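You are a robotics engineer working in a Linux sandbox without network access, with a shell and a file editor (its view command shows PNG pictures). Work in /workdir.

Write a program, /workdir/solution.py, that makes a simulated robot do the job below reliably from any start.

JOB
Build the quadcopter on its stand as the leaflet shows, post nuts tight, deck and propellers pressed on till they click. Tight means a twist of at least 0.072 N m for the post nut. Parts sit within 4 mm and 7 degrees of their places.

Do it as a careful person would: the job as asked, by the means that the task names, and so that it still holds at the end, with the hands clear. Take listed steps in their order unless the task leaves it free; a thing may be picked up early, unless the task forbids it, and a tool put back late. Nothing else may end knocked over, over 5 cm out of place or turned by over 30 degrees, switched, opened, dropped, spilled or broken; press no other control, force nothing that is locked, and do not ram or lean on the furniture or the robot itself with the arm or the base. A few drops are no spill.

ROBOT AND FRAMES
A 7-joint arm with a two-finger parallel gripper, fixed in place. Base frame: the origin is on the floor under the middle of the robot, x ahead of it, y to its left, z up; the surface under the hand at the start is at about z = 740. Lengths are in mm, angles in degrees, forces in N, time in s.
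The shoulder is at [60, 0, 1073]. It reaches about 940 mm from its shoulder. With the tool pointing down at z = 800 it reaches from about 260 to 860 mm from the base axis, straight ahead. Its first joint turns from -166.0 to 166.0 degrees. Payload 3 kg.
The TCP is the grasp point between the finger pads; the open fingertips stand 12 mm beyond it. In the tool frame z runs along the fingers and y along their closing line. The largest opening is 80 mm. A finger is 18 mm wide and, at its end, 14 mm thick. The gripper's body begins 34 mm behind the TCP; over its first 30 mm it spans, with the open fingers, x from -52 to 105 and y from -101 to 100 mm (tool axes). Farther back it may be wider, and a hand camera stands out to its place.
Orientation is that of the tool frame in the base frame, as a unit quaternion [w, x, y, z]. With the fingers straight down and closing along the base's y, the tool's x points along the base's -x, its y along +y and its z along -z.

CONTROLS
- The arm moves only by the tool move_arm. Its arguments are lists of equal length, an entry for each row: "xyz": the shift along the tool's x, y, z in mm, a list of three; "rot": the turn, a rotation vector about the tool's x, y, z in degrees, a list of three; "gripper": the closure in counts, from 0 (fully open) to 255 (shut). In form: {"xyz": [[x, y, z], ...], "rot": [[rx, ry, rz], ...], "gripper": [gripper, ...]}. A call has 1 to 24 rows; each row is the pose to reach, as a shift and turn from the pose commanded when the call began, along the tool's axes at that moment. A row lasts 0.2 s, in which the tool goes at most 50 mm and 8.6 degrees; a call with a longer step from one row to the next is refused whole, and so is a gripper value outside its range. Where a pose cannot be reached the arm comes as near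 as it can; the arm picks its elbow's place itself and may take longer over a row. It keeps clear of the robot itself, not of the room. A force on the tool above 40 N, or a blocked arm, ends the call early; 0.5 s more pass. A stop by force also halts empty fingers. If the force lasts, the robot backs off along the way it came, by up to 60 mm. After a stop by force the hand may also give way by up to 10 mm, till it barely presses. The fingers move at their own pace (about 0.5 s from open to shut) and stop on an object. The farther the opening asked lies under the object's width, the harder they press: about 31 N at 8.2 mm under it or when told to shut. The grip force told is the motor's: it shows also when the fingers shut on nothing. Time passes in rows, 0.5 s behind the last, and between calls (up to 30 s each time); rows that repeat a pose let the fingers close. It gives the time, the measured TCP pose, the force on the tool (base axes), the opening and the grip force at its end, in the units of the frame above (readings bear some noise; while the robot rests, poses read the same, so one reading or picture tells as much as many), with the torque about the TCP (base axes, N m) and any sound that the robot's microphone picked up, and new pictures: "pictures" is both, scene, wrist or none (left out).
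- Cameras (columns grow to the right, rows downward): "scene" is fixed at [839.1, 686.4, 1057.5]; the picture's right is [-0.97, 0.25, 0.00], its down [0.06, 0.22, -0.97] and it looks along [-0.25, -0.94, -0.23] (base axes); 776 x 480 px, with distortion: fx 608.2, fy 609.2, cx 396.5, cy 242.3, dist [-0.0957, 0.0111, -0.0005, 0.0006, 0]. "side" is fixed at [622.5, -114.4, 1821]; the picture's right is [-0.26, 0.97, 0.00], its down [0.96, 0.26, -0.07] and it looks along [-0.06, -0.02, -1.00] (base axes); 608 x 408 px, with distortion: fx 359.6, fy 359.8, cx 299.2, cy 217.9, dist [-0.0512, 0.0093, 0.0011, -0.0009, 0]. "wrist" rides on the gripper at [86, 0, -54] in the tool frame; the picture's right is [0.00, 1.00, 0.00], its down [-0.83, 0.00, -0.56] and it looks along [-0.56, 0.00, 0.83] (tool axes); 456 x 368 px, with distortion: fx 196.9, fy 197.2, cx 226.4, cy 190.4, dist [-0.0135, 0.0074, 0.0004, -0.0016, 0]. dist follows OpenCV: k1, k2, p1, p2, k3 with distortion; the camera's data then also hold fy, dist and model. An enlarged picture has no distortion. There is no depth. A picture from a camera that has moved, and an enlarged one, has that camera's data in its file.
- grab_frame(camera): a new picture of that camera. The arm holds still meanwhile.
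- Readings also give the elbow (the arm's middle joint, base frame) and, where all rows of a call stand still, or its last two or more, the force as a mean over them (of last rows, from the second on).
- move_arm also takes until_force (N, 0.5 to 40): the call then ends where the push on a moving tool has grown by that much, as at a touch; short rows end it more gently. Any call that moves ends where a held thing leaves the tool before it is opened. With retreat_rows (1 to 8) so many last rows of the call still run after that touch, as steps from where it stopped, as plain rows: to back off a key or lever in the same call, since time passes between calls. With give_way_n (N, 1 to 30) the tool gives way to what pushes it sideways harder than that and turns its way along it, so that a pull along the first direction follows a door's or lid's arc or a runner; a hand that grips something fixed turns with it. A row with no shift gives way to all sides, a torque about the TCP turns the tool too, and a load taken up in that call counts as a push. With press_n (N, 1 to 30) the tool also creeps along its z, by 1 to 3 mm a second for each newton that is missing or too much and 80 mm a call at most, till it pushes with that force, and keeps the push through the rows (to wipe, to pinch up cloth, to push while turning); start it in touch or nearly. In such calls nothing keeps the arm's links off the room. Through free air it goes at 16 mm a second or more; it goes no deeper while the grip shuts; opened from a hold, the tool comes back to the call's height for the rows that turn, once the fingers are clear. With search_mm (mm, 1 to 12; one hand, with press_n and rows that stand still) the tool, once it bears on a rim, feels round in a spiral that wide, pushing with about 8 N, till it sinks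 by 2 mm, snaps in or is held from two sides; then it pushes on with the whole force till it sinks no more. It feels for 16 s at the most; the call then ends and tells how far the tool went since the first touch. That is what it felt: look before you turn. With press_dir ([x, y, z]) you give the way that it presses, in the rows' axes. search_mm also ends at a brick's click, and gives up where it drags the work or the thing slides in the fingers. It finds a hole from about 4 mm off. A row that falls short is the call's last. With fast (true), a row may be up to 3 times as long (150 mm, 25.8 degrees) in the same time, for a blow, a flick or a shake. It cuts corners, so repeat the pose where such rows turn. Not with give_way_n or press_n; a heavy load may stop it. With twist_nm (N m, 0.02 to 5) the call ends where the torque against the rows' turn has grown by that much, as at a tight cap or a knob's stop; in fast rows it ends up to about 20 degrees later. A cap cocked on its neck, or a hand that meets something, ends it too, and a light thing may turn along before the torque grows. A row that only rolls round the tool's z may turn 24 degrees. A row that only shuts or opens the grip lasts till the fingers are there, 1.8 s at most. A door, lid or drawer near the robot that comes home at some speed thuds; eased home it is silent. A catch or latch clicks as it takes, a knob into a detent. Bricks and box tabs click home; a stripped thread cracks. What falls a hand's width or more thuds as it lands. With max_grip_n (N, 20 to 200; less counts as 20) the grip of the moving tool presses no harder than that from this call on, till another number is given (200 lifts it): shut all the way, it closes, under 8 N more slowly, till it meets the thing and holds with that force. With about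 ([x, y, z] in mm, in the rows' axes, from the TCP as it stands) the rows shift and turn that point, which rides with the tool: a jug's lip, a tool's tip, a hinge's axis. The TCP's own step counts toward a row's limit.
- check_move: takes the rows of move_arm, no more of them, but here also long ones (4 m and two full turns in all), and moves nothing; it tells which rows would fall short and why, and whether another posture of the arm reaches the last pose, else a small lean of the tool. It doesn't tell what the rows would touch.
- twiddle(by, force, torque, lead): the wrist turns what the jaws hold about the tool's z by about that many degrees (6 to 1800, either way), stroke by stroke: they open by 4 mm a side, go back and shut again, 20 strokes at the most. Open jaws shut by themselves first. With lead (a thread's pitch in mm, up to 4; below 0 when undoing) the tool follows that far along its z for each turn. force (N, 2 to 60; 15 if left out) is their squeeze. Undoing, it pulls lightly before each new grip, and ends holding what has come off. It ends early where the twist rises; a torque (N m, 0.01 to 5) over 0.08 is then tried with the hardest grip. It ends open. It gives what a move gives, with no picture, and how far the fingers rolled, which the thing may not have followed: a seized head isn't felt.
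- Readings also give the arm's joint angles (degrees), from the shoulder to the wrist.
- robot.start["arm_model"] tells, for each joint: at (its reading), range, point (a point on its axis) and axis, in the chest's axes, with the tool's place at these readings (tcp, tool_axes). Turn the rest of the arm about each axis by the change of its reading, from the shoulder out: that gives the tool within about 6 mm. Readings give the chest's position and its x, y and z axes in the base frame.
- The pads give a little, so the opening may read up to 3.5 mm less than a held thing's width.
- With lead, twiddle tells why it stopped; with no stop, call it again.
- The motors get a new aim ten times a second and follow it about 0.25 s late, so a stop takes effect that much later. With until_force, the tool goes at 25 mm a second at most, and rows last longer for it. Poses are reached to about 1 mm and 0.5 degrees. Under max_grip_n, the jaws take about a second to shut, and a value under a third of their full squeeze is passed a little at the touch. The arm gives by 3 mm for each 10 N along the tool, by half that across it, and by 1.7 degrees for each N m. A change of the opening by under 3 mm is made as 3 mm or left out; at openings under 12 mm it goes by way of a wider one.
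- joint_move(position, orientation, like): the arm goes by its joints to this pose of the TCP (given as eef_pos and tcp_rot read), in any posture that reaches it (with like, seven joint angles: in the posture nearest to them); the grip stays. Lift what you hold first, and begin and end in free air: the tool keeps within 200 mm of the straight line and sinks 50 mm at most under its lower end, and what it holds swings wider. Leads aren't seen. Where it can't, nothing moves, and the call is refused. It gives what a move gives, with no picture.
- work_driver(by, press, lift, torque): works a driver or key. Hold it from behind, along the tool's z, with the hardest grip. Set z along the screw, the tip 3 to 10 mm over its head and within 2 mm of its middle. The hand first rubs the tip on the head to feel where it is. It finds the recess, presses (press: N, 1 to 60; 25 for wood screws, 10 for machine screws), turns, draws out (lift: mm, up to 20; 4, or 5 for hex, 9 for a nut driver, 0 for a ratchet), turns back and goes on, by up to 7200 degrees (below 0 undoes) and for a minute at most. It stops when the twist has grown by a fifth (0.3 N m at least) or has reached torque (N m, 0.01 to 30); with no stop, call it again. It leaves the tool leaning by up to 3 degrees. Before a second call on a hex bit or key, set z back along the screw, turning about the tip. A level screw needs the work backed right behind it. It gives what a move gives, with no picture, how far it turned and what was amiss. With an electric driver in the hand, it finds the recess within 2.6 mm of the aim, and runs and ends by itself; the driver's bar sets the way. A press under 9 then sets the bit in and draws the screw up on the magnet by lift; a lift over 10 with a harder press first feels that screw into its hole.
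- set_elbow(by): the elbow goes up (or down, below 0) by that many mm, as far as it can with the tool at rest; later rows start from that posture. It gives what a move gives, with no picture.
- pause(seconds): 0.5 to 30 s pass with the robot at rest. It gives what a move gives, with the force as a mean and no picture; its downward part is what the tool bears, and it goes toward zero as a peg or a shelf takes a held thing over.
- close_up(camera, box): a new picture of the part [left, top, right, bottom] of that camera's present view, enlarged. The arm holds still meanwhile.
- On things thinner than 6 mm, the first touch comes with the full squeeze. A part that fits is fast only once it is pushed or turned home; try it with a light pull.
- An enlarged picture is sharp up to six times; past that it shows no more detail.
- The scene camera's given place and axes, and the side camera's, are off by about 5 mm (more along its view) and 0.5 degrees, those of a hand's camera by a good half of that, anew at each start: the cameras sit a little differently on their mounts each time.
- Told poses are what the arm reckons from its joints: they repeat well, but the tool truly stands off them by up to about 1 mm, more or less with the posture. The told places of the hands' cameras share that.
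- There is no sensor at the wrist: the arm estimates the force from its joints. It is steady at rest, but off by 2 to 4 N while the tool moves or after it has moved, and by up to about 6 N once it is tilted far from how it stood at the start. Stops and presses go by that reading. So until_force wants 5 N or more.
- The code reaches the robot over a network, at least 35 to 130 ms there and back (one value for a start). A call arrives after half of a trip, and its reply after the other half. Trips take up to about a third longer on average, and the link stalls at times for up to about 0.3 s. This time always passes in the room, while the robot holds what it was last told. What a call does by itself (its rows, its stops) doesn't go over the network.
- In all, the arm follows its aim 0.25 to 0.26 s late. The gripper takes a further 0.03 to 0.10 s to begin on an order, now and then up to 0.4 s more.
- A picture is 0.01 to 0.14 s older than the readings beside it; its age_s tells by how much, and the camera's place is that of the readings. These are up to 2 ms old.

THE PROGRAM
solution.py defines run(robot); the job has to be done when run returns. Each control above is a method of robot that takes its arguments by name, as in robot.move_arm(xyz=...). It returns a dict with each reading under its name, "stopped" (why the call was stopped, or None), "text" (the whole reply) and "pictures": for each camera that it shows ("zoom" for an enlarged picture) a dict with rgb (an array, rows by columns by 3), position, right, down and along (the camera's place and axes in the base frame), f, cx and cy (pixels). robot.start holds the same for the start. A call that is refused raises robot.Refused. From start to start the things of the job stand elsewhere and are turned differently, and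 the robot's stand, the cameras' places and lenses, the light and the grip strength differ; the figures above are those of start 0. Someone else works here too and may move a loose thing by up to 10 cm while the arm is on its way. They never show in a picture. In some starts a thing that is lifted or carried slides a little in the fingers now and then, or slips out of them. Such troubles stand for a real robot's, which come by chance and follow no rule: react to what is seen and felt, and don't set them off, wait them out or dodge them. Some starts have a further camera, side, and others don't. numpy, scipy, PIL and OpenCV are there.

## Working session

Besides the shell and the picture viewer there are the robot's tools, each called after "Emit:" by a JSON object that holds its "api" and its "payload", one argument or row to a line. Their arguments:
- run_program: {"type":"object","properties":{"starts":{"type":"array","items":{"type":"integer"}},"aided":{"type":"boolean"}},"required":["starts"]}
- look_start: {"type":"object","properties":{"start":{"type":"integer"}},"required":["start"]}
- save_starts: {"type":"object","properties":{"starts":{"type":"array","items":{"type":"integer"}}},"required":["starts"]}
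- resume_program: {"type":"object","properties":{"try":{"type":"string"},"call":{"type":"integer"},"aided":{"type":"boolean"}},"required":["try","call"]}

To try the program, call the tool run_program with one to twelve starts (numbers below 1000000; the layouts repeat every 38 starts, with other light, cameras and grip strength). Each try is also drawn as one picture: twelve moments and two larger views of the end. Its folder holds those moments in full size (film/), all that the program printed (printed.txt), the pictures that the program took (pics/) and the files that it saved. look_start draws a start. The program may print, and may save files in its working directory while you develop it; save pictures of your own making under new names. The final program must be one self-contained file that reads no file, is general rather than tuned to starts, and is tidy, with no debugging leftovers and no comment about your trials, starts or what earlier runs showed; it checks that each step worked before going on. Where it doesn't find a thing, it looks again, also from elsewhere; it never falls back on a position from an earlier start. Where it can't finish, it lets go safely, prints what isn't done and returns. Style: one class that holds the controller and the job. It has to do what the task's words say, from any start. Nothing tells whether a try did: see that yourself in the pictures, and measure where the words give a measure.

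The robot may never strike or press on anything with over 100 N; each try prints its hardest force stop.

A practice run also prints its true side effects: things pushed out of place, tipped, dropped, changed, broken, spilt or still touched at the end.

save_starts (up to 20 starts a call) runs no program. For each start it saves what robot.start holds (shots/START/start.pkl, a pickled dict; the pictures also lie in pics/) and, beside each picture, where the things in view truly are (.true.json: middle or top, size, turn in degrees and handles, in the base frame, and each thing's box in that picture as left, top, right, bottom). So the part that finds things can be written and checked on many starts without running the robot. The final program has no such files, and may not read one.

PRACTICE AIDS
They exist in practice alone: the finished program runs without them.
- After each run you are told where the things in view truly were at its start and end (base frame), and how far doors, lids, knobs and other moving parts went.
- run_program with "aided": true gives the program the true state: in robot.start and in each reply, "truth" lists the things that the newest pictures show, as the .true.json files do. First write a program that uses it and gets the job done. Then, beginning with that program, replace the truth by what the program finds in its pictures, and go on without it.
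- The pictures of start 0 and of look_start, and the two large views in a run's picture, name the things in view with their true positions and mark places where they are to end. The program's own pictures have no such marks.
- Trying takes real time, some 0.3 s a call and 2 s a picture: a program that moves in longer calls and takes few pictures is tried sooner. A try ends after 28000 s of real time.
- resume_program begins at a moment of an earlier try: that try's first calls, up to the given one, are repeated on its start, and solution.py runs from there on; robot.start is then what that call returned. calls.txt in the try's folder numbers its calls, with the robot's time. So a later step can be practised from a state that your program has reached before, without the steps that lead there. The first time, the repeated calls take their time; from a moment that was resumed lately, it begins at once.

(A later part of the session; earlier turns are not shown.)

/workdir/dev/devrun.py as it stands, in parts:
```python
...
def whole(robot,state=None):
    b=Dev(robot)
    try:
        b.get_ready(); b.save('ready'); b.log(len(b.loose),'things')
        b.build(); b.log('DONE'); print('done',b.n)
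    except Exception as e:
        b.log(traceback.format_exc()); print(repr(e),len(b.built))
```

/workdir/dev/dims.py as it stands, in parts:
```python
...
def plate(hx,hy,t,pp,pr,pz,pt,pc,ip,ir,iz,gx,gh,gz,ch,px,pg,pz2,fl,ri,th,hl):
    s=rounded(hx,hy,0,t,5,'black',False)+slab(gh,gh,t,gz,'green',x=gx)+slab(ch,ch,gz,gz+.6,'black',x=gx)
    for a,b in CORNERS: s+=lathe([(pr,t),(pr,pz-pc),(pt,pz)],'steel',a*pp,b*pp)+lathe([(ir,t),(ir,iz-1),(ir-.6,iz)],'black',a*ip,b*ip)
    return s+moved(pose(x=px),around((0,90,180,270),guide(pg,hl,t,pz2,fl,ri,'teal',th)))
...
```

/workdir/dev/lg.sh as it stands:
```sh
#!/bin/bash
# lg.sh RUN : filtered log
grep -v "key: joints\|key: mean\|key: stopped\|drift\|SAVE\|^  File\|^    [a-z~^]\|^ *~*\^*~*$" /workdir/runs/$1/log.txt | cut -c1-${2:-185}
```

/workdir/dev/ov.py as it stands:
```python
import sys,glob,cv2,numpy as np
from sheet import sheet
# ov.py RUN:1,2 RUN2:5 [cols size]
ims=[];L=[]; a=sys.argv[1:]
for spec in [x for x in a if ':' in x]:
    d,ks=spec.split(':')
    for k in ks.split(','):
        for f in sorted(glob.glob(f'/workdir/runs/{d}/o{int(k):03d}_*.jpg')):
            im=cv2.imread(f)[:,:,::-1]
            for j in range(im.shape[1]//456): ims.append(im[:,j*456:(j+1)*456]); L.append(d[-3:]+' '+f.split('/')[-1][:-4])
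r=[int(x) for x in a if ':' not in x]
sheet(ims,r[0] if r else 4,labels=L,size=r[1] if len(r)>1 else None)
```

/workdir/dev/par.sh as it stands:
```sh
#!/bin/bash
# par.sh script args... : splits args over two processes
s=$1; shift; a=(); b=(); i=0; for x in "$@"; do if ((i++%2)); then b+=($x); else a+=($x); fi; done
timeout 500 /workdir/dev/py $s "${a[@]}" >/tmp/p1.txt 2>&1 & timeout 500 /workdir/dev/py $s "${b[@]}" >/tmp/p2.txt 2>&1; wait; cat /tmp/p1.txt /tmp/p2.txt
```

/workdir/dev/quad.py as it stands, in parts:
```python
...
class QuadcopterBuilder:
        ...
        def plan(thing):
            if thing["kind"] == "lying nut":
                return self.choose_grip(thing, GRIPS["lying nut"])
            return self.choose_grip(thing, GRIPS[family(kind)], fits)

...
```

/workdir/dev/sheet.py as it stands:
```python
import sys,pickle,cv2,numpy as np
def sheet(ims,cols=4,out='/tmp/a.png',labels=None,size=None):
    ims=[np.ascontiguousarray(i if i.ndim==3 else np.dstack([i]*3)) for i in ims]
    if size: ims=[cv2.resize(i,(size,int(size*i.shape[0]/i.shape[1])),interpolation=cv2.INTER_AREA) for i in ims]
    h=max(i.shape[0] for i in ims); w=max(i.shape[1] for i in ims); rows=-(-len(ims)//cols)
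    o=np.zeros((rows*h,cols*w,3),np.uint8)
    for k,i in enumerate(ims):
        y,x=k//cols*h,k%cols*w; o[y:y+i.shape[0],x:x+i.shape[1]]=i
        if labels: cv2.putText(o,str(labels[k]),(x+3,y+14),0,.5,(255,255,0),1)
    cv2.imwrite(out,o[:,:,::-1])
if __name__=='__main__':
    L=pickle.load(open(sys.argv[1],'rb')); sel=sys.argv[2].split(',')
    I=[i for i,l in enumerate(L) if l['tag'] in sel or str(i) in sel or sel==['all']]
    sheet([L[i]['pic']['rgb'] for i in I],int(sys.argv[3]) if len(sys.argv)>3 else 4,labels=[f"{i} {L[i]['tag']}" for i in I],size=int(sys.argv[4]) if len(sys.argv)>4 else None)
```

```bash
cd /workdir
dev/lg.sh 015_start4 330 | awk '/INSTALL nut/{c++} c==1' | head -60
```

```text
[341 t445] == INSTALL nut
[347 t455] locate lying nut [159.49 390.64  -0.29] yaw -28.4 tilt 1.1 moved 1.2 fits 19 shown 0.75 o052
[347 t455] grasp lying nut grip [ 6.12  0.   15.65] yaw -0 lean 45 w 14 o 24
[358 t469]   descend left -0.18 err [ 0.13  0.15  0.4  -0.07  0.05 -0.02] F [-1.4  1.4  1.9]
[361 t472]   held lying nut w 13.1 d [ 0.03 -2.95 -0.03] dp [0.53 0.16 0.48] fits 43 shown 0.92 o053 TRUE [ 0.9 -1.4  0.2] tilt 90
[369 t486]   held nut w 13.1 d [-0.05 -0.02  0.05] dp [ 0.24 -0.15  0.28] fits 43 shown 0.68 o054 TRUE [-0.2 -0.5 -0.9] tilt 16
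[372 t490]    stopped: stopped in row 1: the force on the tool changed by as much as was asked; the commanded pose now lies on the row's line, as far along as the tool got F [-0.9  0.8 -0.1]
[372 t490]   descend left -0.03 err [ 0.05 -0.29  0.   -0.08 -0.07 -0.21] F [-0.9  0.8 -0.1]
[374 t493] set down nut [ 160. -196.   -0.] yaw -28.9 tilt 0.1
[381 t501] locate nut [ 158.86 -195.4    -0.39] yaw -28.9 tilt 0.1 moved 1.3 fits 3 shown 0.94 o055
[381 t501] grasp nut grip [-0.  0. 16.] yaw -0 lean 0 w 14 o 24
[390 t512]   descend left -0.32 err [ 0.05 -0.19  0.32 -0.26  0.2  -0.  ] F [-1.7 -1.6  0.9]
[393 t515]   held nut w 13.3 d [-0.01 -0.08  0.  ] dp [ 0.88 -0.05  0.1 ] fits 1 shown 0.77 o056 TRUE [ 0.  -0.6 -0.6] tilt 0
[399 t523]   held nut w 13.3 d [ 0.01 -0.03 -0.  ] dp [0.16 0.01 0.02] fits 1 shown 0.82 o057 TRUE [-0.7 -0.6 -0.9] tilt 0
[400 t523]   base plate [-0.26 -0.14 -0.18  0.   -0.    0.03] shown 0.81 o058
[403 t526]   held nut w 13.3 d [ 0.01 -0.02 -0.  ] dp [-0.02 -0.01  0.  ] fits 1 shown 0.88 o059 TRUE [-0.7  0.4 -1. ] tilt 0
[404 t526]   base plate [-0.38 -0.24  0.05  0.    0.01  0.14] shown 0.80 o060
[407 t529]   base plate [ 0.41  0.4  -0.1  -0.    0.01  0.03] shown 0.78 o061
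[408 t531]    stopped: stopped in row 8: the force on the tool changed by as much as was asked; the commanded pose now lies on the row's line, as far along as the tool got F [-2.5  0.2  2.1]
[408 t531]   descend left 6.21 err [-0.59 -0.38 -6.21 -0.02 -0.1  -0.2 ] F [-2.5  0.2  2.1]
[408 t531]   screw from [ 0.66 -0.38  5.21  0.02 -0.1   0.2 ]
[408 t531]    TEXT fingers rolled: 1090.0 | strokes: 7 z 789.2 F [-0.3, -0.8, 1.7]
[409 t590]    key: fingers rolled 1090.0
[409 t590]    key: strokes 7
[409 t590]    TEXT fingers rolled: 1080.0 | strokes: 7 z 787.8 F [-0.6, 1.0, -1.5]
[410 t657]    key: fingers rolled 1080.0
[410 t657]    key: strokes 7
[410 t657]    TEXT fingers rolled: 17.0 | strokes: 2 z 787.9 F [-0.1, -1.5, 1.6]
[411 t676]    stopped: the twist at the wrist rose to the torque asked for F [-0.1 -1.5  1.6]
[411 t676]    key: fingers rolled 17.0
[411 t676]    key: strokes 2
[411 t676]   screwed [ -0.38  -0.53   2.8    0.14  -0.47 -33.42]
[418 t685] inspect nut [ 0.16 -0.74  1.85  0.11 -0.08  0.02] shown 0.94 o062 TRUE [0.1 1.4 0.1] tilt 0
```

```bash
cd /workdir; for n in 4 8 11 5; do echo == $n; dev/lg.sh 015_start$n 220 | grep "SETBACK\|stopped: \(a force\|blocked\|the held\|force\)\|DRAG\|dragged\|40 N" | head -12; done; dev/lg.sh 015_start4 300 | awk '/INSTALL deck/{c++} c==1' | head -50
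```

```text
== 4
[224 t292] SETBACK the black arm has moved
[551 t982] SETBACK the lying nut does not sit in the fingers as it should
[997 t1792] SETBACK the red arm does not look as it should
[1031 t1836] SETBACK the red arm does not look as it should
[1069 t1882] SETBACK the red arm does not look as it should
[1105 t1924] SETBACK the red arm does not look as it should
[1143 t1970] SETBACK the red arm does not look as it should
[1180 t2016] SETBACK the red arm does not look as it should
== 8
[230 t269]    stopped: stopped in row 1: the force on the tool passed its limit at 40 N (the readings are from after the stop); the commanded pose is now the measured one F [-0.4 -1.4  0.2]
[230 t269]    key: stops so far 1, the hardest at 40 N
[231 t270]    key: stops so far 1, the hardest at 40 N
[233 t272]    key: stops so far 1, the hardest at 40 N
[234 t274]    key: stops so far 1, the hardest at 40 N
[236 t275]    key: stops so far 1, the hardest at 40 N
[237 t278]    key: stops so far 1, the hardest at 40 N
[239 t279]    key: stops so far 1, the hardest at 40 N
[240 t281]    key: stops so far 1, the hardest at 40 N
[242 t282]    key: stops so far 1, the hardest at 40 N
[243 t287]    key: stops so far 1, the hardest at 40 N
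[244 t288]    key: stops so far 1, the hardest at 40 N
== 11
[198 t230] SETBACK the fingers met something beside the lying nut
[206 t239] DRAG lying nut [-31.53 118.56  -1.22] yaw -28.8 tilt 0.1
[213 t251]    stopped: stopped in row 17: the force on the tool passed its limit at 40 N (the readings are from after the stop); the commanded pose is now the measured one F [0.5 1.5 0.1]
[213 t251]    key: stops so far 1, the hardest at 40 N
[214 t253]    key: stops so far 1, the hardest at 40 N
[215 t254]    key: stops so far 1, the hardest at 40 N
[216 t256]    key: stops so far 1, the hardest at 40 N
[216 t256]   dragged to [-12.49 129.58  -1.21] yaw -28.8 tilt 0.1
[217 t258]    key: stops so far 1, the hardest at 40 N
[219 t260]    key: stops so far 1, the hardest at 40 N
[220 t262]    key: stops so far 1, the hardest at 40 N
[222 t264]    key: stops so far 1, the hardest at 40 N
== 5
[210 t242] SETBACK the black arm has moved
[478 t686]    stopped: stopped in row 1: the force on the tool passed its limit at 40 N (the readings are from after the stop); the commanded pose is now the measured one F [ 0.1  0.  -0.4]
[478 t686]    key: stops so far 1, the hardest at 40 N
[480 t688]    key: stops so far 1, the hardest at 40 N
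[481 t689]    key: stops so far 1, the hardest at 40 N
[482 t690]    key: stops so far 1, the hardest at 40 N
[483 t693]    key: stops so far 1, the hardest at 40 N
[484 t695]    key: stops so far 1, the hardest at 40 N
[485 t696]    key: stops so far 1, the hardest at 40 N
[487 t698]    key: stops so far 1, the hardest at 40 N
[488 t699]    key: stops so far 1, the hardest at 40 N
[489 t700]    key: stops so far 1, the hardest at 40 N
[870 t1647] == INSTALL deck
[876 t1654] locate deck [ 46.56 146.09  -0.2 ] yaw -117.4 tilt 0.1 moved 2.7 fits 11 shown 0.78 o133
[876 t1654] grasp deck grip [-0.   0.  16.5] yaw -0 lean 0 w 33.6 o 43.6
[885 t1663]   descend left -0.1 err [ 0.17  0.07  0.1  -0.16 -0.02  0.21] F [-1.1  1.   1. ]
[888 t1666]   held deck w 32.7 d [ 0.04 -0.11  0.05] dp [-0.21 -0.01  0.06] fits 43 shown 0.63 o134 TRUE [-0.8 -0.1 -0.4] tilt 0
[893 t1673]   held deck w 32.7 d [ 0.01 -0.29 -0.12] dp [ 0.05  0.01 -0.03] fits 43 shown 0.54 o135 TRUE [-1.1  0.4 -0.8] tilt 0
[894 t1673]   base plate [-1.01  0.11  0.    0.   -0.   -0.04] shown 0.79 o136
[897 t1677]   held deck w 32.7 d [-0.05 -0.15  0.03] dp [ 0.08  0.01 -0.01] fits 43 shown 0.52 o137 TRUE [-0.7  0.7 -0.7] tilt 0
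[898 t1677]   base plate [ 0.13  0.21 -0.11 -0.    0.01 -0.2 ] shown 0.86 o138
[901 t1680]   base plate [-0.03  0.14 -0.11 -0.    0.01 -0.12] shown 0.84 o139
[904 t1683]   base plate [ 0.06 -0.09 -0.1   0.    0.01  0.02] shown 0.89 o140
[907 t1685]   base plate [ 0.01  0.   -0.11 -0.    0.01  0.03] shown 0.86 o141
[910 t1688]   base plate [-0.38  0.12 -0.04  0.    0.   -0.06] shown 0.83 o142
[912 t1690]    stopped: stopped in row 6: the force on the tool changed by as much as was asked; the commanded pose now lies on the row's line, as far along as the tool got F [-0.7  0.9 -0.4]
[912 t1690]   descend left 4.73 err [ 0.08  0.74 -4.73  0.06 -0.46  0.05] F [-0.7  0.9 -0.4]
[912 t1690]   press from [ 0.1   0.72  3.73 -0.06 -0.46 -0.05]
[913 t1693]    key: heard snap
[914 t1694]   pressed [-0.27  0.34  2.43  0.1  -0.66  0.06] [-5.4 -2.2  9.3]
[921 t1702] inspect deck [-0.48  0.41  2.2  -0.04 -1.    0.08] shown 0.77 o143 TRUE [ 0.5  0.8 -0.9] tilt 0
[921 t1702] == INSTALL battery
[928 t1711] locate battery [-137.82  302.87   -0.27] yaw -35.7 tilt 0.1 moved 0.3 fits 11 shown 0.76 o144
[928 t1711] grasp battery grip [-0.   0.  25.6] yaw -0 lean 0 w 26.2 o 36.2
[937 t1726]   descend left 0.02 err [ 0.42  0.4  -0.02  0.   -0.    0.07] F [-0.8  0.8  2.4]
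[940 t1729]   held battery w 25.6 d [ 0.02 -0.1  -0.03] dp [ 0.6  -0.    0.01] fits 1 shown 0.83 o145 TRUE [ 0.7 -0.8 -0.8] tilt 0
[945 t1737]   held battery w 25.6 d [-0.01  0.01  0.06] dp [ 0.06 -0.04 -0.01] fits 43 shown 0.68 o146 TRUE [-0.6  0.3 -1.2] tilt 1
[946 t1737]   base deck [ 0.01 -0.02  0.02  0.    0.   -0.05] shown 0.78 o147
[949 t1741]   held battery w 25.6 d [-0.01  0.    0.01] dp [0.72 0.01 0.07] fits 1 shown 0.77 o148 TRUE [-1.7  0.6 -1. ] tilt 1
[950 t1741]   base deck [-0.11 -0.01 -0.06  0.   -0.    0.06] shown 0.65 o149
[953 t1743]   base deck [ 0.13 -0.01 -0.03  0.    0.    0.04] shown 0.62 o150
[956 t1746]   base deck [-0.25 -0.   -0.07  0.   -0.   -0.05] shown 0.64 o151
[959 t1749]   base deck [ 0.04  0.04 -0.01  0.    0.    0.04] shown 0.63 o152
[962 t1751]   base deck [ 0.21  0.09 -0.    0.    0.    0.01] shown 0.62 o153
[965 t1756]   descend left 1.61 err [-0.42  0.03 -1.6   0.22  0.19  0.14] F [ 0.  -0.3  8.9]
[972 t1765] inspect battery [-0.19  0.1   0.96 -0.08  1.06 -0.02] shown 0.93 o154 TRUE [ 0.2  0.8 -0.4] tilt 0
[972 t1765] == INSTALL white propeller
[978 t1772] locate white propeller [169.98  31.68  -0.16] yaw -103.2 tilt 0.1 moved 0.9 fits 3 shown 0.94 o155
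[978 t1772] grasp white propeller grip [-1.24  0.   15.92] yaw -0 lean 15 w 14 o 24
[988 t1783]   descend left -0.01 err [-0.09  0.86 -0.01  0.1   0.07  0.14] F [-0.2 -1.   2.3]
[991 t1786]   held white propeller w 13.1 d [ 0.07  0.13 -0.08] dp [ 0.21 -0.05 -0.06] fits 1 shown 0.92 o156 
[996 t1792]   held white propeller w 13.1 d [ 0.02  0.08 -0.07] dp [ 0.06 -0.   -0.09] fits 1 shown 0.88 o157 
[997 t1792]   base red arm [ 0. -0.  0. -0. -0. -0.] shown 0.00 o158
[997 t1792] SETBACK the red arm does not look as it should
[1003 t1799]   held white propeller w 13.1 d [0.13 0.1  0.01] dp [ 0.03 -0.01  0.01] fits 1 shown 0.90 o159 
[1005 t1802]    stopped: stopped in row 5: the force on the tool changed by as much as was asked; the commanded pose now lies on the row's line, as far along as the tool got F [-0.4  0.6  2.2]
[1005 t1802]   descend left 0.15 err [-0.56  0.6  -0.3   0.08 -0.01  0.08] F [-0.4  0.6  2.2]
[1007 t1805] set down white propeller [ 160. -180.    0.] yaw -114.9 tilt 0.1
[1015 t1815] locate white propeller [154.48 270.76  -0.02] yaw 91.2 tilt 0.1 moved 0.5 fits 3 shown 0.94 o160
[1015 t1815] grasp white propeller grip [-0.  0. 14.] yaw -0 lean 0 w 14 o 24
[1023 t1826]   descend left -0.83 err [-0.25  0.16  0.83 -0.04 -0.11 -0.14] F [1.8 2.  2.8]
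[1026 t1829]   held white propeller w 13.1 d [ 0.03 -0.08  0.06] dp [-0.05 -0.08 -0.04] fits 1 shown 0.84 o161 TRUE [-0.5  1.2 -1.2] tilt 0
```

```bash
cd /workdir; sed -i 's/key: stopped/key: stop/' dev/lg.sh; grep "SAVE 14" runs/015_start*/log.txt; dev/lg.sh 015_start8 200 | awk -F'[][ ]' '$2>=215 && $2<=245'; echo; dev/lg.sh 015_start11 200 | awk -F'[][ ]' '$2>=180 && $2<=230'; echo; dev/lg.sh 015_start5 200 | grep -B7 -A5 "passed its limit"; dev/py dev/ov.py 015_start4:157,158,134,135,136,54 3
```

```text
runs/015_start11/log.txt:[943 t1667] SAVE 14 cpu 29
runs/015_start4/log.txt:[972 t1765] SAVE 14 cpu 38
runs/015_start5/log.txt:[941 t1636] SAVE 14 cpu 31
runs/015_start8/log.txt:[909 t1613] SAVE 14 cpu 33
[216 t254]   descend left -0.53 err [-0.52  0.45  0.53 -0.07 -0.25 -0.39] F [ 1.  -1.1 -0.7]
[219 t257]   held black arm w 12.9 d [-0.02  0.13  0.37] dp [ 0.01 -0.12  0.15] fits 1 shown 0.79 o035 TRUE [-0.5 -0.7 -0.6] tilt 0
[223 t262]   held black arm w 12.9 d [ 0.01 -0.56 -0.18] dp [-0.29 -0.03 -0.  ] fits 1 shown 0.83 o036 TRUE [-0.8  0.6 -0.3] tilt 1
[224 t262]   base plate [ 0.01  0.94  0.03 -0.01 -0.    0.32] shown 0.94 o037
[227 t265]   held black arm w 12.9 d [-0.01 -0.03 -0.02] dp [0.04 0.08 0.01] fits 1 shown 0.79 o038 TRUE [-0.1  1.  -0.6] tilt 1
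[228 t265]   base plate [ 0.04  0.22 -0.2  -0.01  0.   -0.02] shown 0.89 o039
[229 t268]    stopped: stopped in row 11: the force on the tool changed by as much as was asked; the commanded pose now lies on the row's line, as far along as the tool got F [ 1.7 -1.2 -0.4]
[229 t268]   descend left 1.04 err [-0.2   0.75 -1.05  0.29 -0.06  0.14] F [ 1.7 -1.2 -0.4]
[230 t269]    stopped: stopped in row 1: the force on the tool passed its limit at 40 N (the readings are from after the stop); the commanded pose is now the measured one F [-0.4 -1.4  0.2]
[236 t275] inspect black arm [-0.58 -0.4   0.58  0.56 -0.42 -0.02] shown 0.81 o040 TRUE [ 0.3  0.7 -1.1] tilt 0
[236 t275] == INSTALL black arm
[242 t282] locate black arm [ -28.12 -230.29    0.84] yaw -80.5 tilt 0.2 moved 1.8 fits 11 shown 0.86 o041
[242 t282] grasp black arm grip [-0.   0.  13.2] yaw -0 lean 0 w 14.2 o 24.2

[183 t213] inspect red arm [ 0.76  0.43  0.41  0.28 -0.38  0.01] shown 0.79 o027 TRUE [ 0.1  1.  -1.5] tilt 0
[183 t213] == INSTALL black arm
[189 t220] locate lying nut [-31.29 118.56  -0.8 ] yaw -28.8 tilt 0.1 moved 2.5 fits 19 shown 0.83 o028
[189 t220] grasp lying nut grip [ 6.    1.79 18.89] yaw -90 lean 30 w 28.1 o 33.1
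[198 t230]    stopped: stopped in row 3: the force on the tool changed by as much as was asked; the commanded pose now lies on the row's line, as far along as the tool got F [-1.1  2.1  1.3]
[198 t230]   descend left 4.88 err [ 2.6   0.14 -4.14 -0.56 -0.12 -0.12] F [-1.1  2.1  1.3]
[198 t230] SETBACK the fingers met something beside the lying nut
[206 t239] locate lying nut [-31.53 118.56  -1.22] yaw -28.8 tilt 0.1 moved 0.6 fits 4 shown 0.89 o029
[206 t239] DRAG lying nut [-31.53 118.56  -1.22] yaw -28.8 tilt 0.1
[213 t251]    stopped: stopped in row 17: the force on the tool passed its limit at 40 N (the readings are from after the stop); the commanded pose is now the measured one F [0.5 1.5 0.1]
[216 t256]   dragged to [-12.49 129.58  -1.21] yaw -28.8 tilt 0.1
[222 t264] locate black arm [ 104.52 -201.23    0.59] yaw 172.2 tilt 0.1 moved 1.2 fits 3 shown 0.90 o030
[222 t264] grasp black arm grip [-0.   0.  13.2] yaw -0 lean 0 w 14.2 o 24.2

[453 t659]    key: strokes 9
[453 t659]   screwed [   2.34   -0.2     2.88    0.04   -0.11 -134.78]
[460 t666] inspect nut [ 1.08 -1.03  0.4  -0.04 -0.25 -0.  ] shown 0.89 o079 TRUE [ 0.7 -0.7 -1. ] tilt 0
[460 t666] == INSTALL nut
[467 t675] locate lying nut [141.57 430.15  -0.78] yaw 134.4 tilt 0.1 moved 1.5 fits 3 shown 0.87 o080
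[467 t675] grasp lying nut grip [-0.   0.  13.5] yaw -0 lean 0 w 14 o 24
[477 t685]   descend left 0.21 err [-0.05 -0.71 -0.21 -0.    0.    0.07] F [-1.6 -1.2  0.8]
[478 t686]    stopped: stopped in row 1: the force on the tool passed its limit at 40 N (the readings are from after the stop); the commanded pose is now the measured one F [ 0.1  0.  -0.4]
[480 t688]   held lying nut w 12.9 d [-0.01  0.91 -0.  ] dp [ 0.87 -0.02 -0.72] fits 43 shown 0.82 o081 TRUE [ 0.3  0.1 -0.8] tilt 90
[487 t698]   held lying nut w 12.9 d [-0.   -0.03  0.07] dp [ 0.   -0.03 -0.01] fits 1 shown 0.81 o082 TRUE [-1.3  0.8 -1.1] tilt 89
[490 t701]   descend left -0.05 err [-0.18  0.39  0.05 -0.13  0.13  0.02] F [-0.4 -0.8 -1.1]
[492 t704] set down lying nut [ 164.94 -176.54    0.01] yaw -145.0 tilt 0.1
[498 t711] locate lying nut [ 166.5  -177.94    0.02] yaw -145.5 tilt 0.1 moved 2.0 fits 19 shown 0.80 o083
--
[760 t1285]    stopped: stopped in row 6: the force on the tool changed by as much as was asked; the commanded pose now lies on the row's line, as far along as the tool got F [ 0.1 -1.4 -0.4]
[760 t1285]   descend left 6.69 err [-1.08 -0.04 -6.69 -0.08 -0.04 -0.18] F [ 0.1 -1.4 -0.4]
[760 t1285]   screw from [ 1.11 -0.03  5.69  0.08 -0.04  0.18]
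[760 t1285]    TEXT stops so far: 1, the hardest at 40 N | fingers rolled: 1100.0 | strokes: 7 z 789.5 F [0.8, -1.5, -1.1]
[761 t1344]    key: fingers rolled 1100.0
[761 t1344]    key: strokes 7
[761 t1344]    TEXT stops so far: 2, the hardest at 40 N | fingers rolled: 1032.0 | strokes: 8 z 787.2 F [-0.4, -1.5, -0.7]
[762 t1417]    stopped: the force on the tool passed its limit at 40 N (the readings are from after the stop); the commanded pose is now the measured one F [-0.4 -1.5 -0.7]
[762 t1417]    key: fingers rolled 1032.0
[762 t1417]    key: strokes 8
[762 t1417]    TEXT stops so far: 2, the hardest at 40 N | fingers rolled: 2.0 | strokes: 2 z 787.3 F [-0.1, -2.3, -0.4]
[763 t1427]    stopped: the twist at the wrist rose to the torque asked for F [-0.1 -2.3 -0.4]
[763 t1427]    key: fingers rolled 2.0
```

View /tmp/a.png

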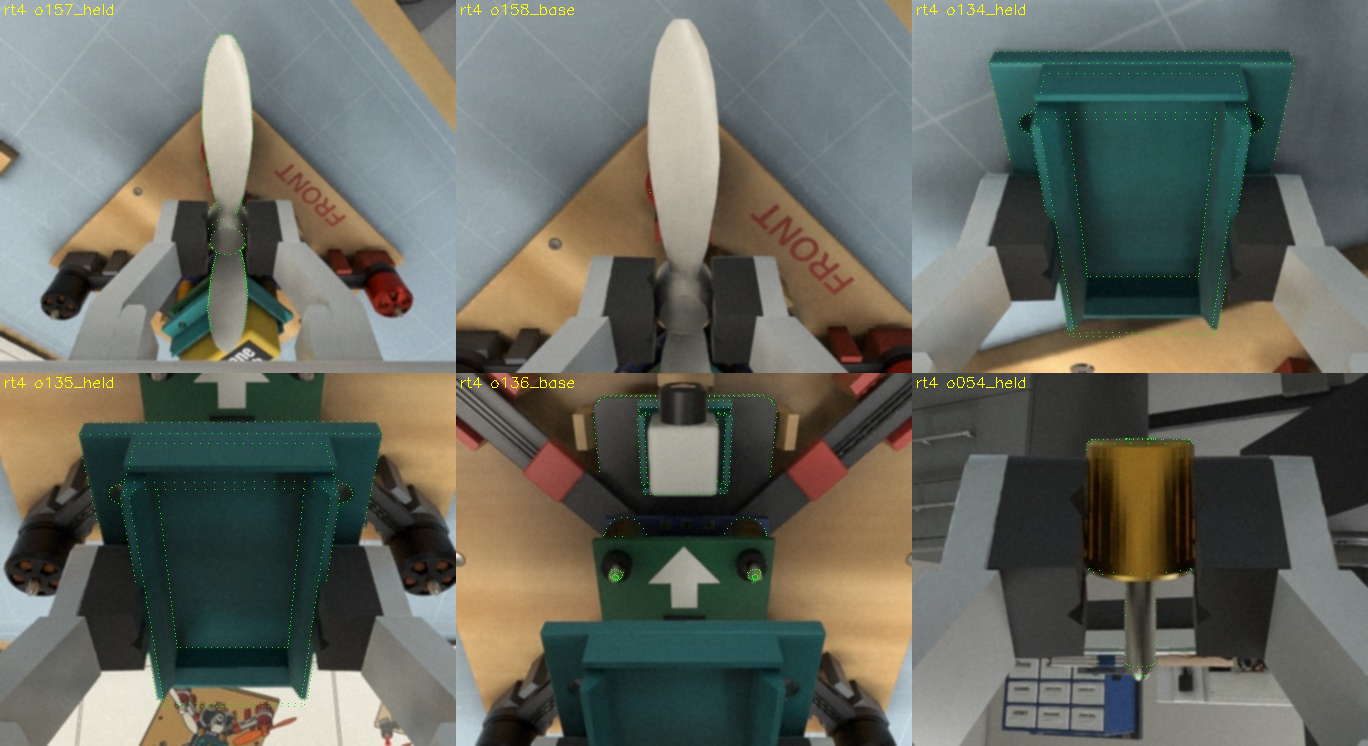

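```bash
cd /workdir; for n in 4 8 11 5; do echo == $n; grep -h "screw from\|key: fingers rolled\|inspect nut\|twist at the wrist" runs/015_start$n/log.txt | sed 's/^\[[^]]*\] *//; s/key: fingers rolled/r/; s/stopped: the twist.*/TWIST/; s/screw from/\nS/; s/shown.*TRUE/T/;s/inspect nut/I/' | tr '\n' ' ' | sed 's/ S /\nS /g; s/  */ /g'; echo; grep -A1 "base plate" runs/015_start$n/log.txt | grep -c .; grep "descend left" -B0 runs/015_start$n/log.txt | awk '{printf "%s ",$5}'; echo; done; dev/lg.sh 015_start11 150 | grep "locate lying\|DRAG"; dev/py - <<'E'
from off import *
import glob
def pics(run,lo,hi): return [f for f in sorted(glob.glob(f'/workdir/runs/{run}/pics/*.png')) if lo<=int(f.split('/')[-1].split('_')[0])<=hi]
F=pics('015_start5',474,482)[:2]+pics('015_start11',186,207)[-4:]
print(F)
sheet([cv2.imread(f)[:,:,::-1] for f in F],3,labels=[f[-28:] for f in F])
E
```

```text
== 4

S [ 0.66 -0.38 5.21 0.02 -0.1 0.2 ] r 1090.0 r 1080.0 TWIST r 17.0 I [ 0.16 -0.74 1.85 0.11 -0.08 0.02] T [0.1 1.4 0.1] tilt 0 
S [ 0.03 0. 5.09 -0.01 -0.17 -0.32] r 1080.0 r 1080.0 TWIST r 2.0 I [-0.87 0.48 1.53 0.2 -0.2 -0.01] T [-0.2 1.1 -0.2] tilt 0 
S [ 0.54 -0.78 5.59 -0.13 0.18 -0.08] r 1080.0 r 1080.0 TWIST r 17.0 I [ 0.39 -0.19 1.42 0.12 -0.15 -0.01] T [ 0.2 0.6 -0.3] tilt 0 
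S [ 0.24 -0.33 4.82 0.06 -0.18 -0.35] r 1080.0 r 1080.0 TWIST r 11.0 I [-0.58 0.6 1.24 -0.03 -0.09 0.01] T [-0.6 1.4 -0.3] tilt 0 
119
0.94  1.14  0.3  0.64  0.13  0.85  -0.4  0.8  -0.61  0.06  -0.54  1.48  -0.59  1.45  -0.18  -0.03  -0.32  6.21  0.34  0.25  0.76  0.11  -0.44  6.08  0.07  0.0  0.03  -0.11  0.51  -0.2  0.04  6.57  0.27  0.37  0.12  0.12  -0.65  5.81  0.32  0.94  -0.4  1.57  -0.1  4.73  0.02  1.61  -0.01  0.15  -0.83  0.08  -0.51  0.4  0.01  0.66  -0.21  0.13  -1.07 
== 8

S [ 0.25 -0.57 4.64 -0.09 -0.22 -0.03] r 1110.0 r 1080.0 TWIST r 2.0 I [-0.12 -0.08 1.08 0.11 -0.18 0.01] T [-0.7 0.6 -0.8] tilt 0 
S [-0.43 0.03 5.27 -0. -0.03 -0.25] r 1070.0 r 1080.0 TWIST r 41.0 I [-1.75 0.73 1.69 0.2 -0.12 0.01] T [-0.8 -0.2 -0.3] tilt 0 
S [-0.05 -0.35 5.53 0.07 -0.08 0.15] r 1110.0 TWIST r 1032.0 I [ 0.13 -0.06 1.56 0.03 -0.11 0.02] T [-1. -0. -0.3] tilt 0 
S [-0.13 -0.8 5.28 -0.07 0.12 0.35] r 1110.0 TWIST r 1032.0 I [ 0.25 1.59 1.63 -0.13 -0.07 -0.06] T [-1. -0.3 -0.1] tilt 0 
101
0.27  1.16  -0.31  0.88  0.12  0.88  -0.53  1.04  -0.64  0.83  -0.33  2.66  -0.16  -0.03  -0.53  5.64  0.12  -0.34  0.38  -0.15  -0.13  6.27  0.21  -0.18  -0.31  0.13  -0.2  6.53  -0.21  0.32  0.39  -0.09  -0.05  6.28  0.07  -0.12  -0.14  0.64  -0.35  1.83  -0.2  4.4  0.0  1.92  -0.37  0.13  -0.6  -0.27  -0.4  0.01  0.02  -0.46  -0.29  0.15  0.14 
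== 11

S [0.11 0.29 4.89 0.26 0. 0.24] r 1100.0 TWIST r 1032.0 I [-0.36 0.25 1.14 0.12 -0.23 0. ] T [ 0.1 0.4 -1. ] tilt 0 
S [ 0.08 0.41 4.95 -0.1 0.31 0.16] r 1100.0 r 1080.0 TWIST r 2.0 I [0.32 0.71 0.56 0.2 0.17 0.04] T [ 0.9 0.3 -1.1] tilt 0 
S [-0.4 0.57 4.99 0.14 0.07 -0.07] r 1270.0 TWIST r 904.0 I [-0.14 -0.72 0.55 -0.21 -0.15 0.02] T [ 0.6 -0.2 -1.2] tilt 0 
S [-0.18 0.28 6.02 -0.01 0.09 0.32] r 1090.0 r 1080.0 TWIST r 2.0 I [ 0.25 0.39 0.78 0.15 0.21 -0.02] T [ 1.1 0.8 -1.2] tilt 0 
125
0.53  1.2  -0.3  0.69  0.33  0.84  4.88  -0.34  0.77  -0.34  0.72  -0.17  1.02  -0.19  1.88  0.11  -0.27  0.37  0.1  0.59  5.89  0.14  -0.26  -0.05  -0.17  -0.4  5.95  -0.39  -0.26  -0.33  -0.13  0.42  5.99  -0.09  0.16  -0.51  0.23  0.11  7.02  -0.34  1.28  0.38  1.78  0.32  3.98  0.12  2.09  -0.31  9.95  -0.07  -0.52  -0.34  -0.2  0.07  0.25  -0.44  -0.33  0.25  0.4 
== 5

S [ 1.43 -0.82 5.08 0.12 -0.04 -0.11] r 1110.0 TWIST r 1022.0 I [ 1.08 -1.03 0.4 -0.04 -0.25 -0. ] T [ 0.7 -0.7 -1. ] tilt 0 
S [ 1.54 -0.51 5.1 -0.02 0.09 0.21] r 1110.0 TWIST r 1032.0 I [ 0.23 0.46 0.55 0.37 0.01 -0.01] T [-0.1 0.8 -1. ] tilt 0 
S [ 1.28 -0.44 5.32 -0.28 0.1 -0.22] r 1100.0 r 1080.0 TWIST r 2.0 I [ 1.07 -0.66 0.38 0.13 0.39 -0.01] T [ 0.4 0.3 -1.4] tilt 0 
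S [ 1.11 -0.03 5.69 0.08 -0.04 0.18] r 1100.0 r 1032.0 TWIST r 2.0 I [0.8 0.4 1.36 0.13 0.11 0.03] T [-0.1 0.5 -0.2] tilt 0 
137
0.31  1.31  -0.37  0.88  -0.65  1.08  0.21  0.64  0.64  0.66  -0.36  2.24  -0.12  -0.13  -0.16  0.69  -0.89  6.07  0.21  -0.05  0.22  0.06  -0.53  6.1  0.16  0.27  0.02  0.35  -0.5  6.32  0.28  -0.24  0.21  0.04  0.28  6.69  -0.44  1.51  0.11  1.95  -0.49  4.63  -0.58  1.75  -0.1  -0.09  0.34  0.59  -0.22  0.21  0.34 
[189 t220] locate lying nut [-31.29 118.56  -0.8 ] yaw -28.8 tilt 0.1 moved 2.5 fits 19 shown 0.83 o028
[206 t239] locate lying nut [-31.53 118.56  -1.22] yaw -28.8 tilt 0.1 moved 0.6 fits 4 shown 0.89 o029
[206 t239] DRAG lying nut [-31.53 118.56  -1.22] yaw -28.8 tilt 0.1
[379 t452] locate lying nut [139.47 439.38  -1.15] yaw 151.2 tilt 0.1 moved 0.7 fits 3 shown 0.88 o060
[405 t488] locate lying nut [ 166.83 -179.48   -0.59] yaw 171.9 tilt 0.1 moved 1.7 fits 19 shown 0.84 o063
[477 t713] locate lying nut [-23.35 124.42  -1.45] yaw -29.7 tilt 0.1 moved 12.1 fits 19 shown 0.82 o073
[507 t748] locate lying nut [  74.39 -192.45   -0.03] yaw -30.9 tilt 0.1 moved 0.6 fits 19 shown 0.77 o076
[574 t964] locate lying nut [137.76  46.13  -0.35] yaw -93.1 tilt 0.1 moved 1.3 fits 3 shown 0.90 o086
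[603 t995] locate lying nut [ 161.95 -174.24    0.4 ] yaw -93.4 tilt 0.1 moved 1.7 fits 19 shown 0.85 o089
[672 t1213] locate lying nut [107.38 131.38  -0.64] yaw -79.2 tilt 0.1 moved 0.7 fits 3 shown 0.89 o099
[701 t1248] locate lying nut [ 160.55 -173.24    0.27] yaw -79.4 tilt 0.1 moved 1.9 fits 10 shown 0.87 o102
['/workdir/runs/015_start5/pics/476_zoom.png', '/workdir/runs/015_start11/pics/194_zoom.png', '/workdir/runs/015_start11/pics/195_zoom.png', '/workdir/runs/015_start11/pics/198_zoom.png', '/workdir/runs/015_start11/pics/201_zoom.png']
```

View /tmp/a.png

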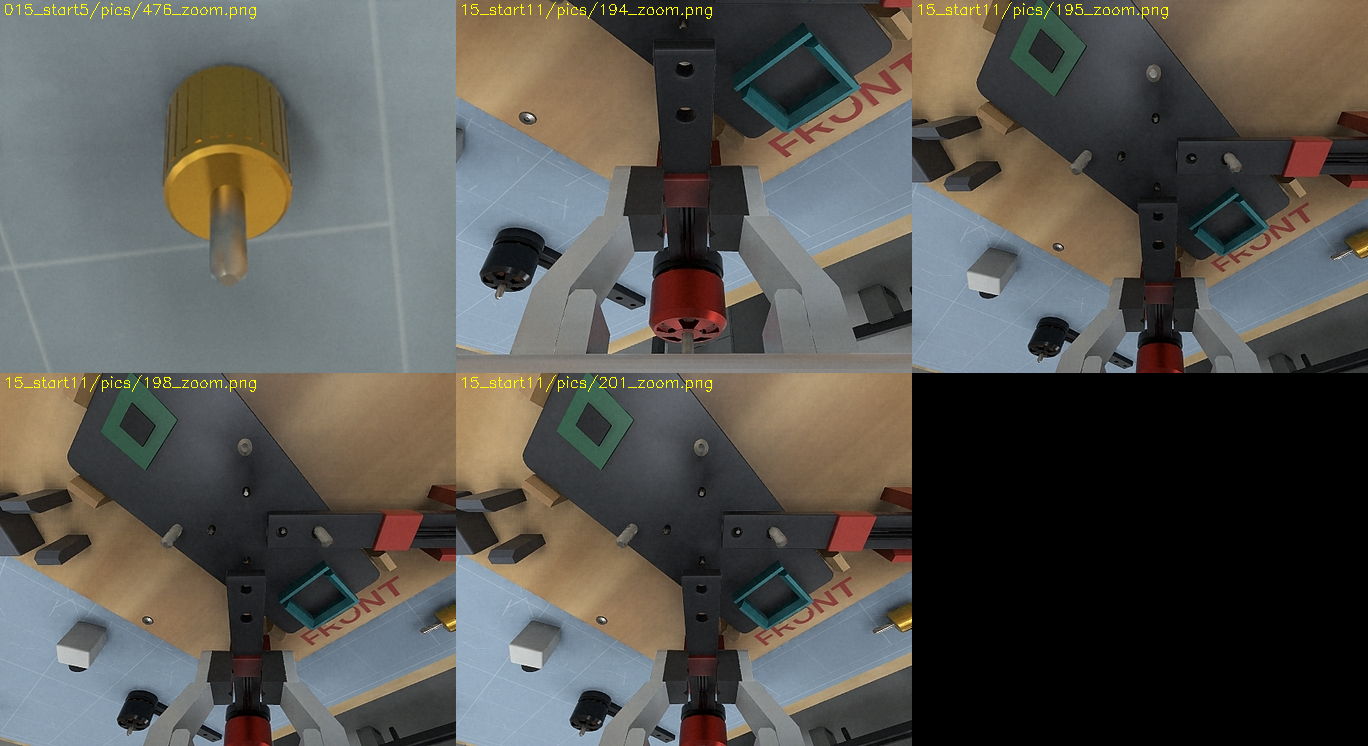

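```bash
cd /workdir; sed -n '1,3p;228,246p' runs/015_start11/calls.txt | cut -c1-220; grep -c . runs/015_start11/calls.txt; dev/py dev/ov.py 015_start5:80,81 015_start11:28,29,73 3; grep -n "zoom\|close" runs/015_start11/calls.txt | wc -l
```

```text
1 1.5 s move_arm
2 3.4 s joint_move
3 5.0 s pause
228 269.7 s move_arm
229 270.6 s move_arm
230 271.4 s move_arm
231 274.2 s move_arm
232 275.6 s move_arm
233 277.1 s pause
234 277.2 s close_up
235 278.6 s move_arm
236 280.9 s joint_move
237 282.5 s pause
238 282.5 s close_up
239 282.6 s close_up
240 284.8 s move_arm
241 286.4 s pause
242 286.4 s close_up
243 286.5 s close_up
244 287.3 s move_arm
245 288.9 s pause
246 288.9 s close_up
1167
281
```

View /tmp/a.png

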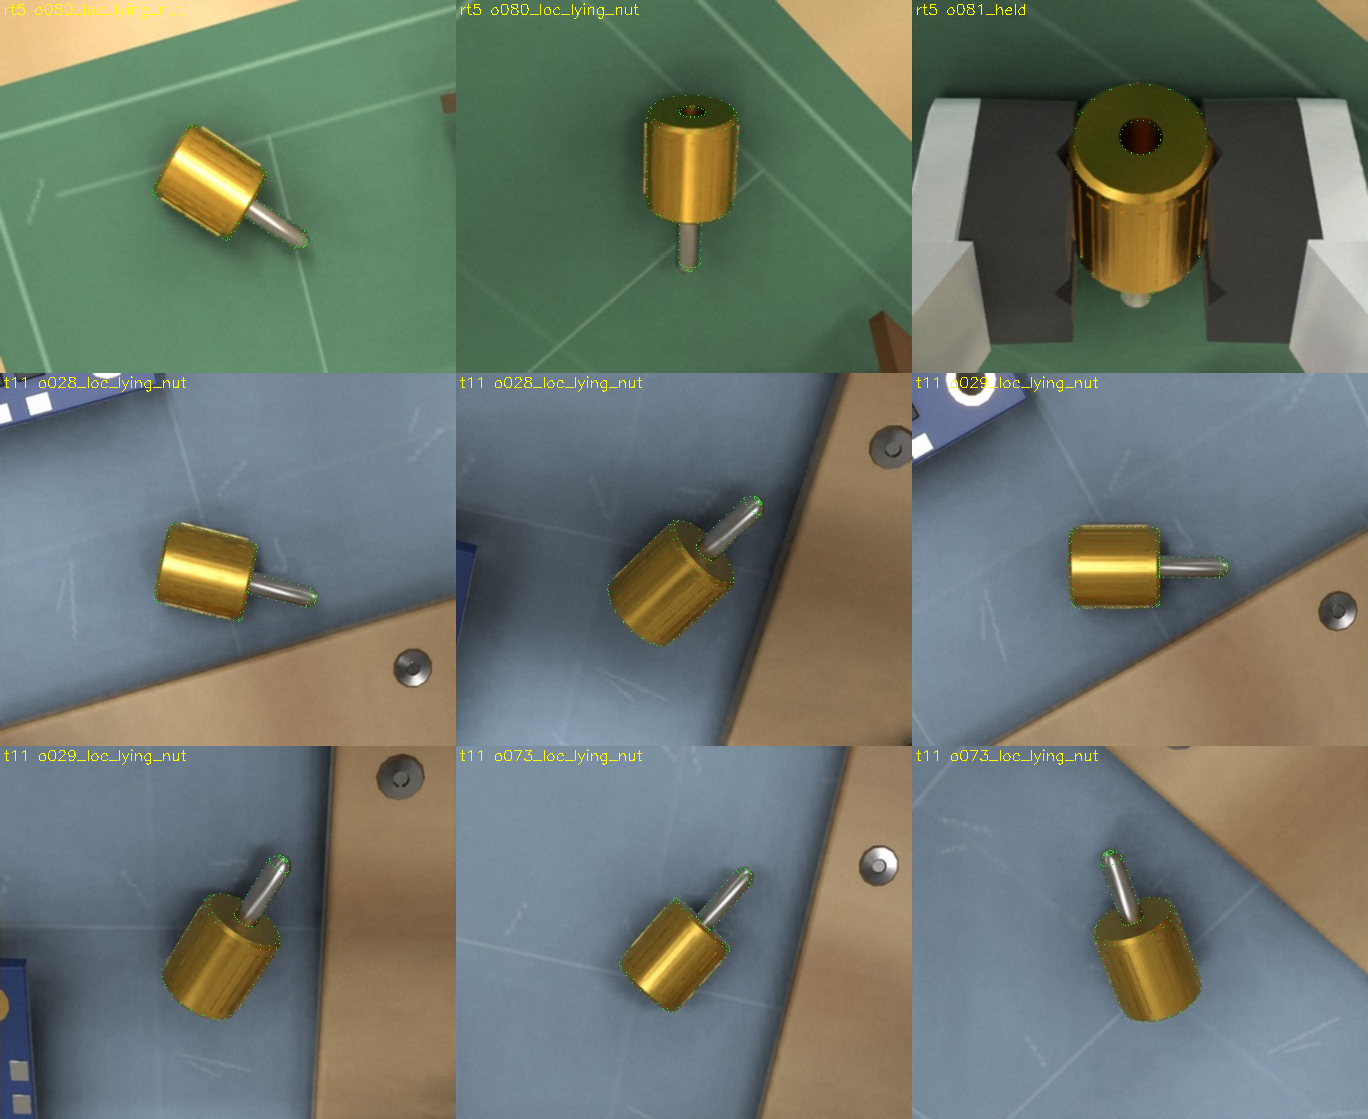

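```bash
cd /workdir; dev/lg.sh 015_start4 170 | grep -B3 -A4 "SETBACK the \(black\|lying\)"; dev/lg.sh 015_start5 170 | grep -B3 -A3 "SETBACK the \(black\|lying\)"; for n in 4 8 11 5; do grep -h "  held" runs/015_start$n/log.txt | awk '{k=$4; if(k=="lying"||k=="red"||k=="black"||k=="white")k=$4 $5; for(i=1;i<=NF;i++) if($i=="shown") s[k]=s[k]" "$(i+1)} END{for(k in s) print k, s[k]}' | sort; done | awk '{k=$1; $1=""; a[k]=a[k]" |"$0} END{for(k in a) print k,a[k]}' | sed 's/0\././g' | cut -c1-420
```

```text
[212 t277] == INSTALL black arm
[220 t286] locate black arm [-202.23 -279.49    0.37] yaw 52.0 tilt 0.1 moved 1.9 fits 11 shown 0.84 o033
[220 t286] grasp black arm grip [54.9 -0.  20. ] yaw 90 lean 0 w 27.2 o 37.2
[224 t292] SETBACK the black arm has moved
[236 t308] locate black arm [-258.22 -278.92    0.64] yaw 66.6 tilt 0.1 moved 58.2 fits 11 shown 0.83 o034
[236 t308] grasp black arm grip [54.9   1.24 21.92] yaw -90 lean 15 w 27.2 o 37.2
[247 t324]   descend left -0.61 err [-0.35  0.09  0.54 -0.39  0.13 -0.15] F [-3.   0.9  2.1]
[250 t327]   held black arm w 26.4 d [ 0.28 -0.   -0.04] dp [ 1.11 -0.19  0.37] fits 1 shown 0.80 o035 TRUE [-0.1 -0.9 -0.1] tilt 0
--
[539 t969] grasp lying nut grip [ 6.   0.  13.5] yaw -90 lean 0 w 28.1 o 38.1
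[548 t979]   descend left 0.07 err [-0.16  0.47 -0.07  0.06  0.09  0.23] F [-0.6  0.3  3. ]
[551 t982]   held lying nut w 27.9 d [-0.  0.  0.] dp [0. 0. 0.] fits 43 shown 0.29 o081 TRUE [ 2.3  1.5 -0.5] tilt 92
[551 t982] SETBACK the lying nut does not sit in the fingers as it should
[557 t995]   held lying nut w 27.9 d [ 0.03 -0.04 -0.16] dp [0.69 0.1  0.07] fits 1 shown 0.82 o082 TRUE [ 1.  -0.1 -1.1] tilt 92
[559 t998]   descend left 0.0 err [-0.26  0.28  0.   -0.24 -0.27 -0.01] F [-1.  -1.  -0.2]
[561 t1001] set down lying nut [ -13.37 -201.42   -0.  ] yaw 115.9 tilt 0.1
[569 t1011] locate lying nut [148.98 -91.87  -0.22] yaw -148.2 tilt 0.1 moved 0.7 fits 19 shown 0.77 o083
[200 t231] == INSTALL black arm
[206 t238] locate black arm [ 119.57 -246.82    0.62] yaw -176.4 tilt 0.1 moved 1.3 fits 11 shown 0.86 o034
[206 t238] grasp black arm grip [-0.   0.  13.2] yaw -0 lean 0 w 14.2 o 24.2
[210 t242] SETBACK the black arm has moved
[222 t255] locate black arm [  50.2  -229.49   -0.65] yaw 176.3 tilt 0.1 moved 71.8 fits 11 shown 0.83 o035
[222 t255] grasp black arm grip [-0.   0.  13.2] yaw -0 lean 0 w 14.2 o 24.2
[231 t266]   descend left 0.21 err [-0.03 -0.27 -0.21  0.23  0.11 -0.23] F [-0.3 -0.8 -0.4]
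orange  | .89 .91
whitepropeller  | .92 .88 .90 .84 .87 .88 .84 .87 .83 .82 .87 .79 .82 .90 .89 .84 .87 | .93 .92 .93 .95 .95 .90 .91 .84 .92 .91 .85 .90 .94 .87 .86 .88 | .93 .94 .94 .94 .92 .90 .93 .89 .92 .90 .87 .91 .91 .87 .90 .92 .84 .86 .92 | .91 .92 .89 .88 .87 .84 .81 .45 .28 .32 .23
camera  | .89 .86 .85 | .99 .85 .83 .78 .89 | .85 .80 .86 | .89 .96 .95
battery  | .83 .68 .77 | .81 .72 .80 | .83 .66 .83 | .90 .64 .76
autopilot  | .48 .45 .52 | .82 .92 .90 | .94 .94 .93 | .93 .93 .93
nut  | .68 .77 .82 .88 .79 .92 .92 .93 .83 .87 .76 .83 .83 .89 .84 .87 | .91 .86 .88 .89 .91 .92 .91 .92 .90 .86 .89 .91 .89 .76 .81 .78 | .84 .89 .88 .89 .94 .87 .87 .89 .81 .90 .91 .93 .80 .79 .80 .80 | .75 .93 .89 .86 .86 .83 .88 .88 .86 .86 .90 .91 .77 .85 .78 .80
plate  | .88 .89 .86 | .86 .91 .89 | .88 .92 .90 | .84 .85 .82
power  | .86 .93 .87 | .68 .74 .71 | .97 .94 .96 | .86 .88 .84
deck  | .63 .54 .52 | .67 .62 .66 | .61 .58 .65 | .66 .64 .62
blackarm  | .78 .79 .71 .80 .78 .91 .87 .83 | .79 .83 .79 .77 .78 .79 | .79 .82 .82 .81 .85 .77 .82 .80 | .81 .76 .74 .79 .80 .74
lyingnut  | .92 .93 .96 .74 .29 .82 .88 .98 .73 .95 .88 .80 | .77 .89 .89 .81 .86 .95 .85 .83 .79 .78 | .77 .89 .87 .89 .89 .82 .87 .89 .84 .87 .97 .79 | .79 .87 .80 .82 .81 .82 .85 .88 .72 .97 .97 .87
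redarm  | .80 .75 .70 .71 .80 .79 | .74 .76 .71 .78 .78 .77 | .80 .79 .80 .83 .81 .85 | .79 .72 .79 .72 .75 .73
```

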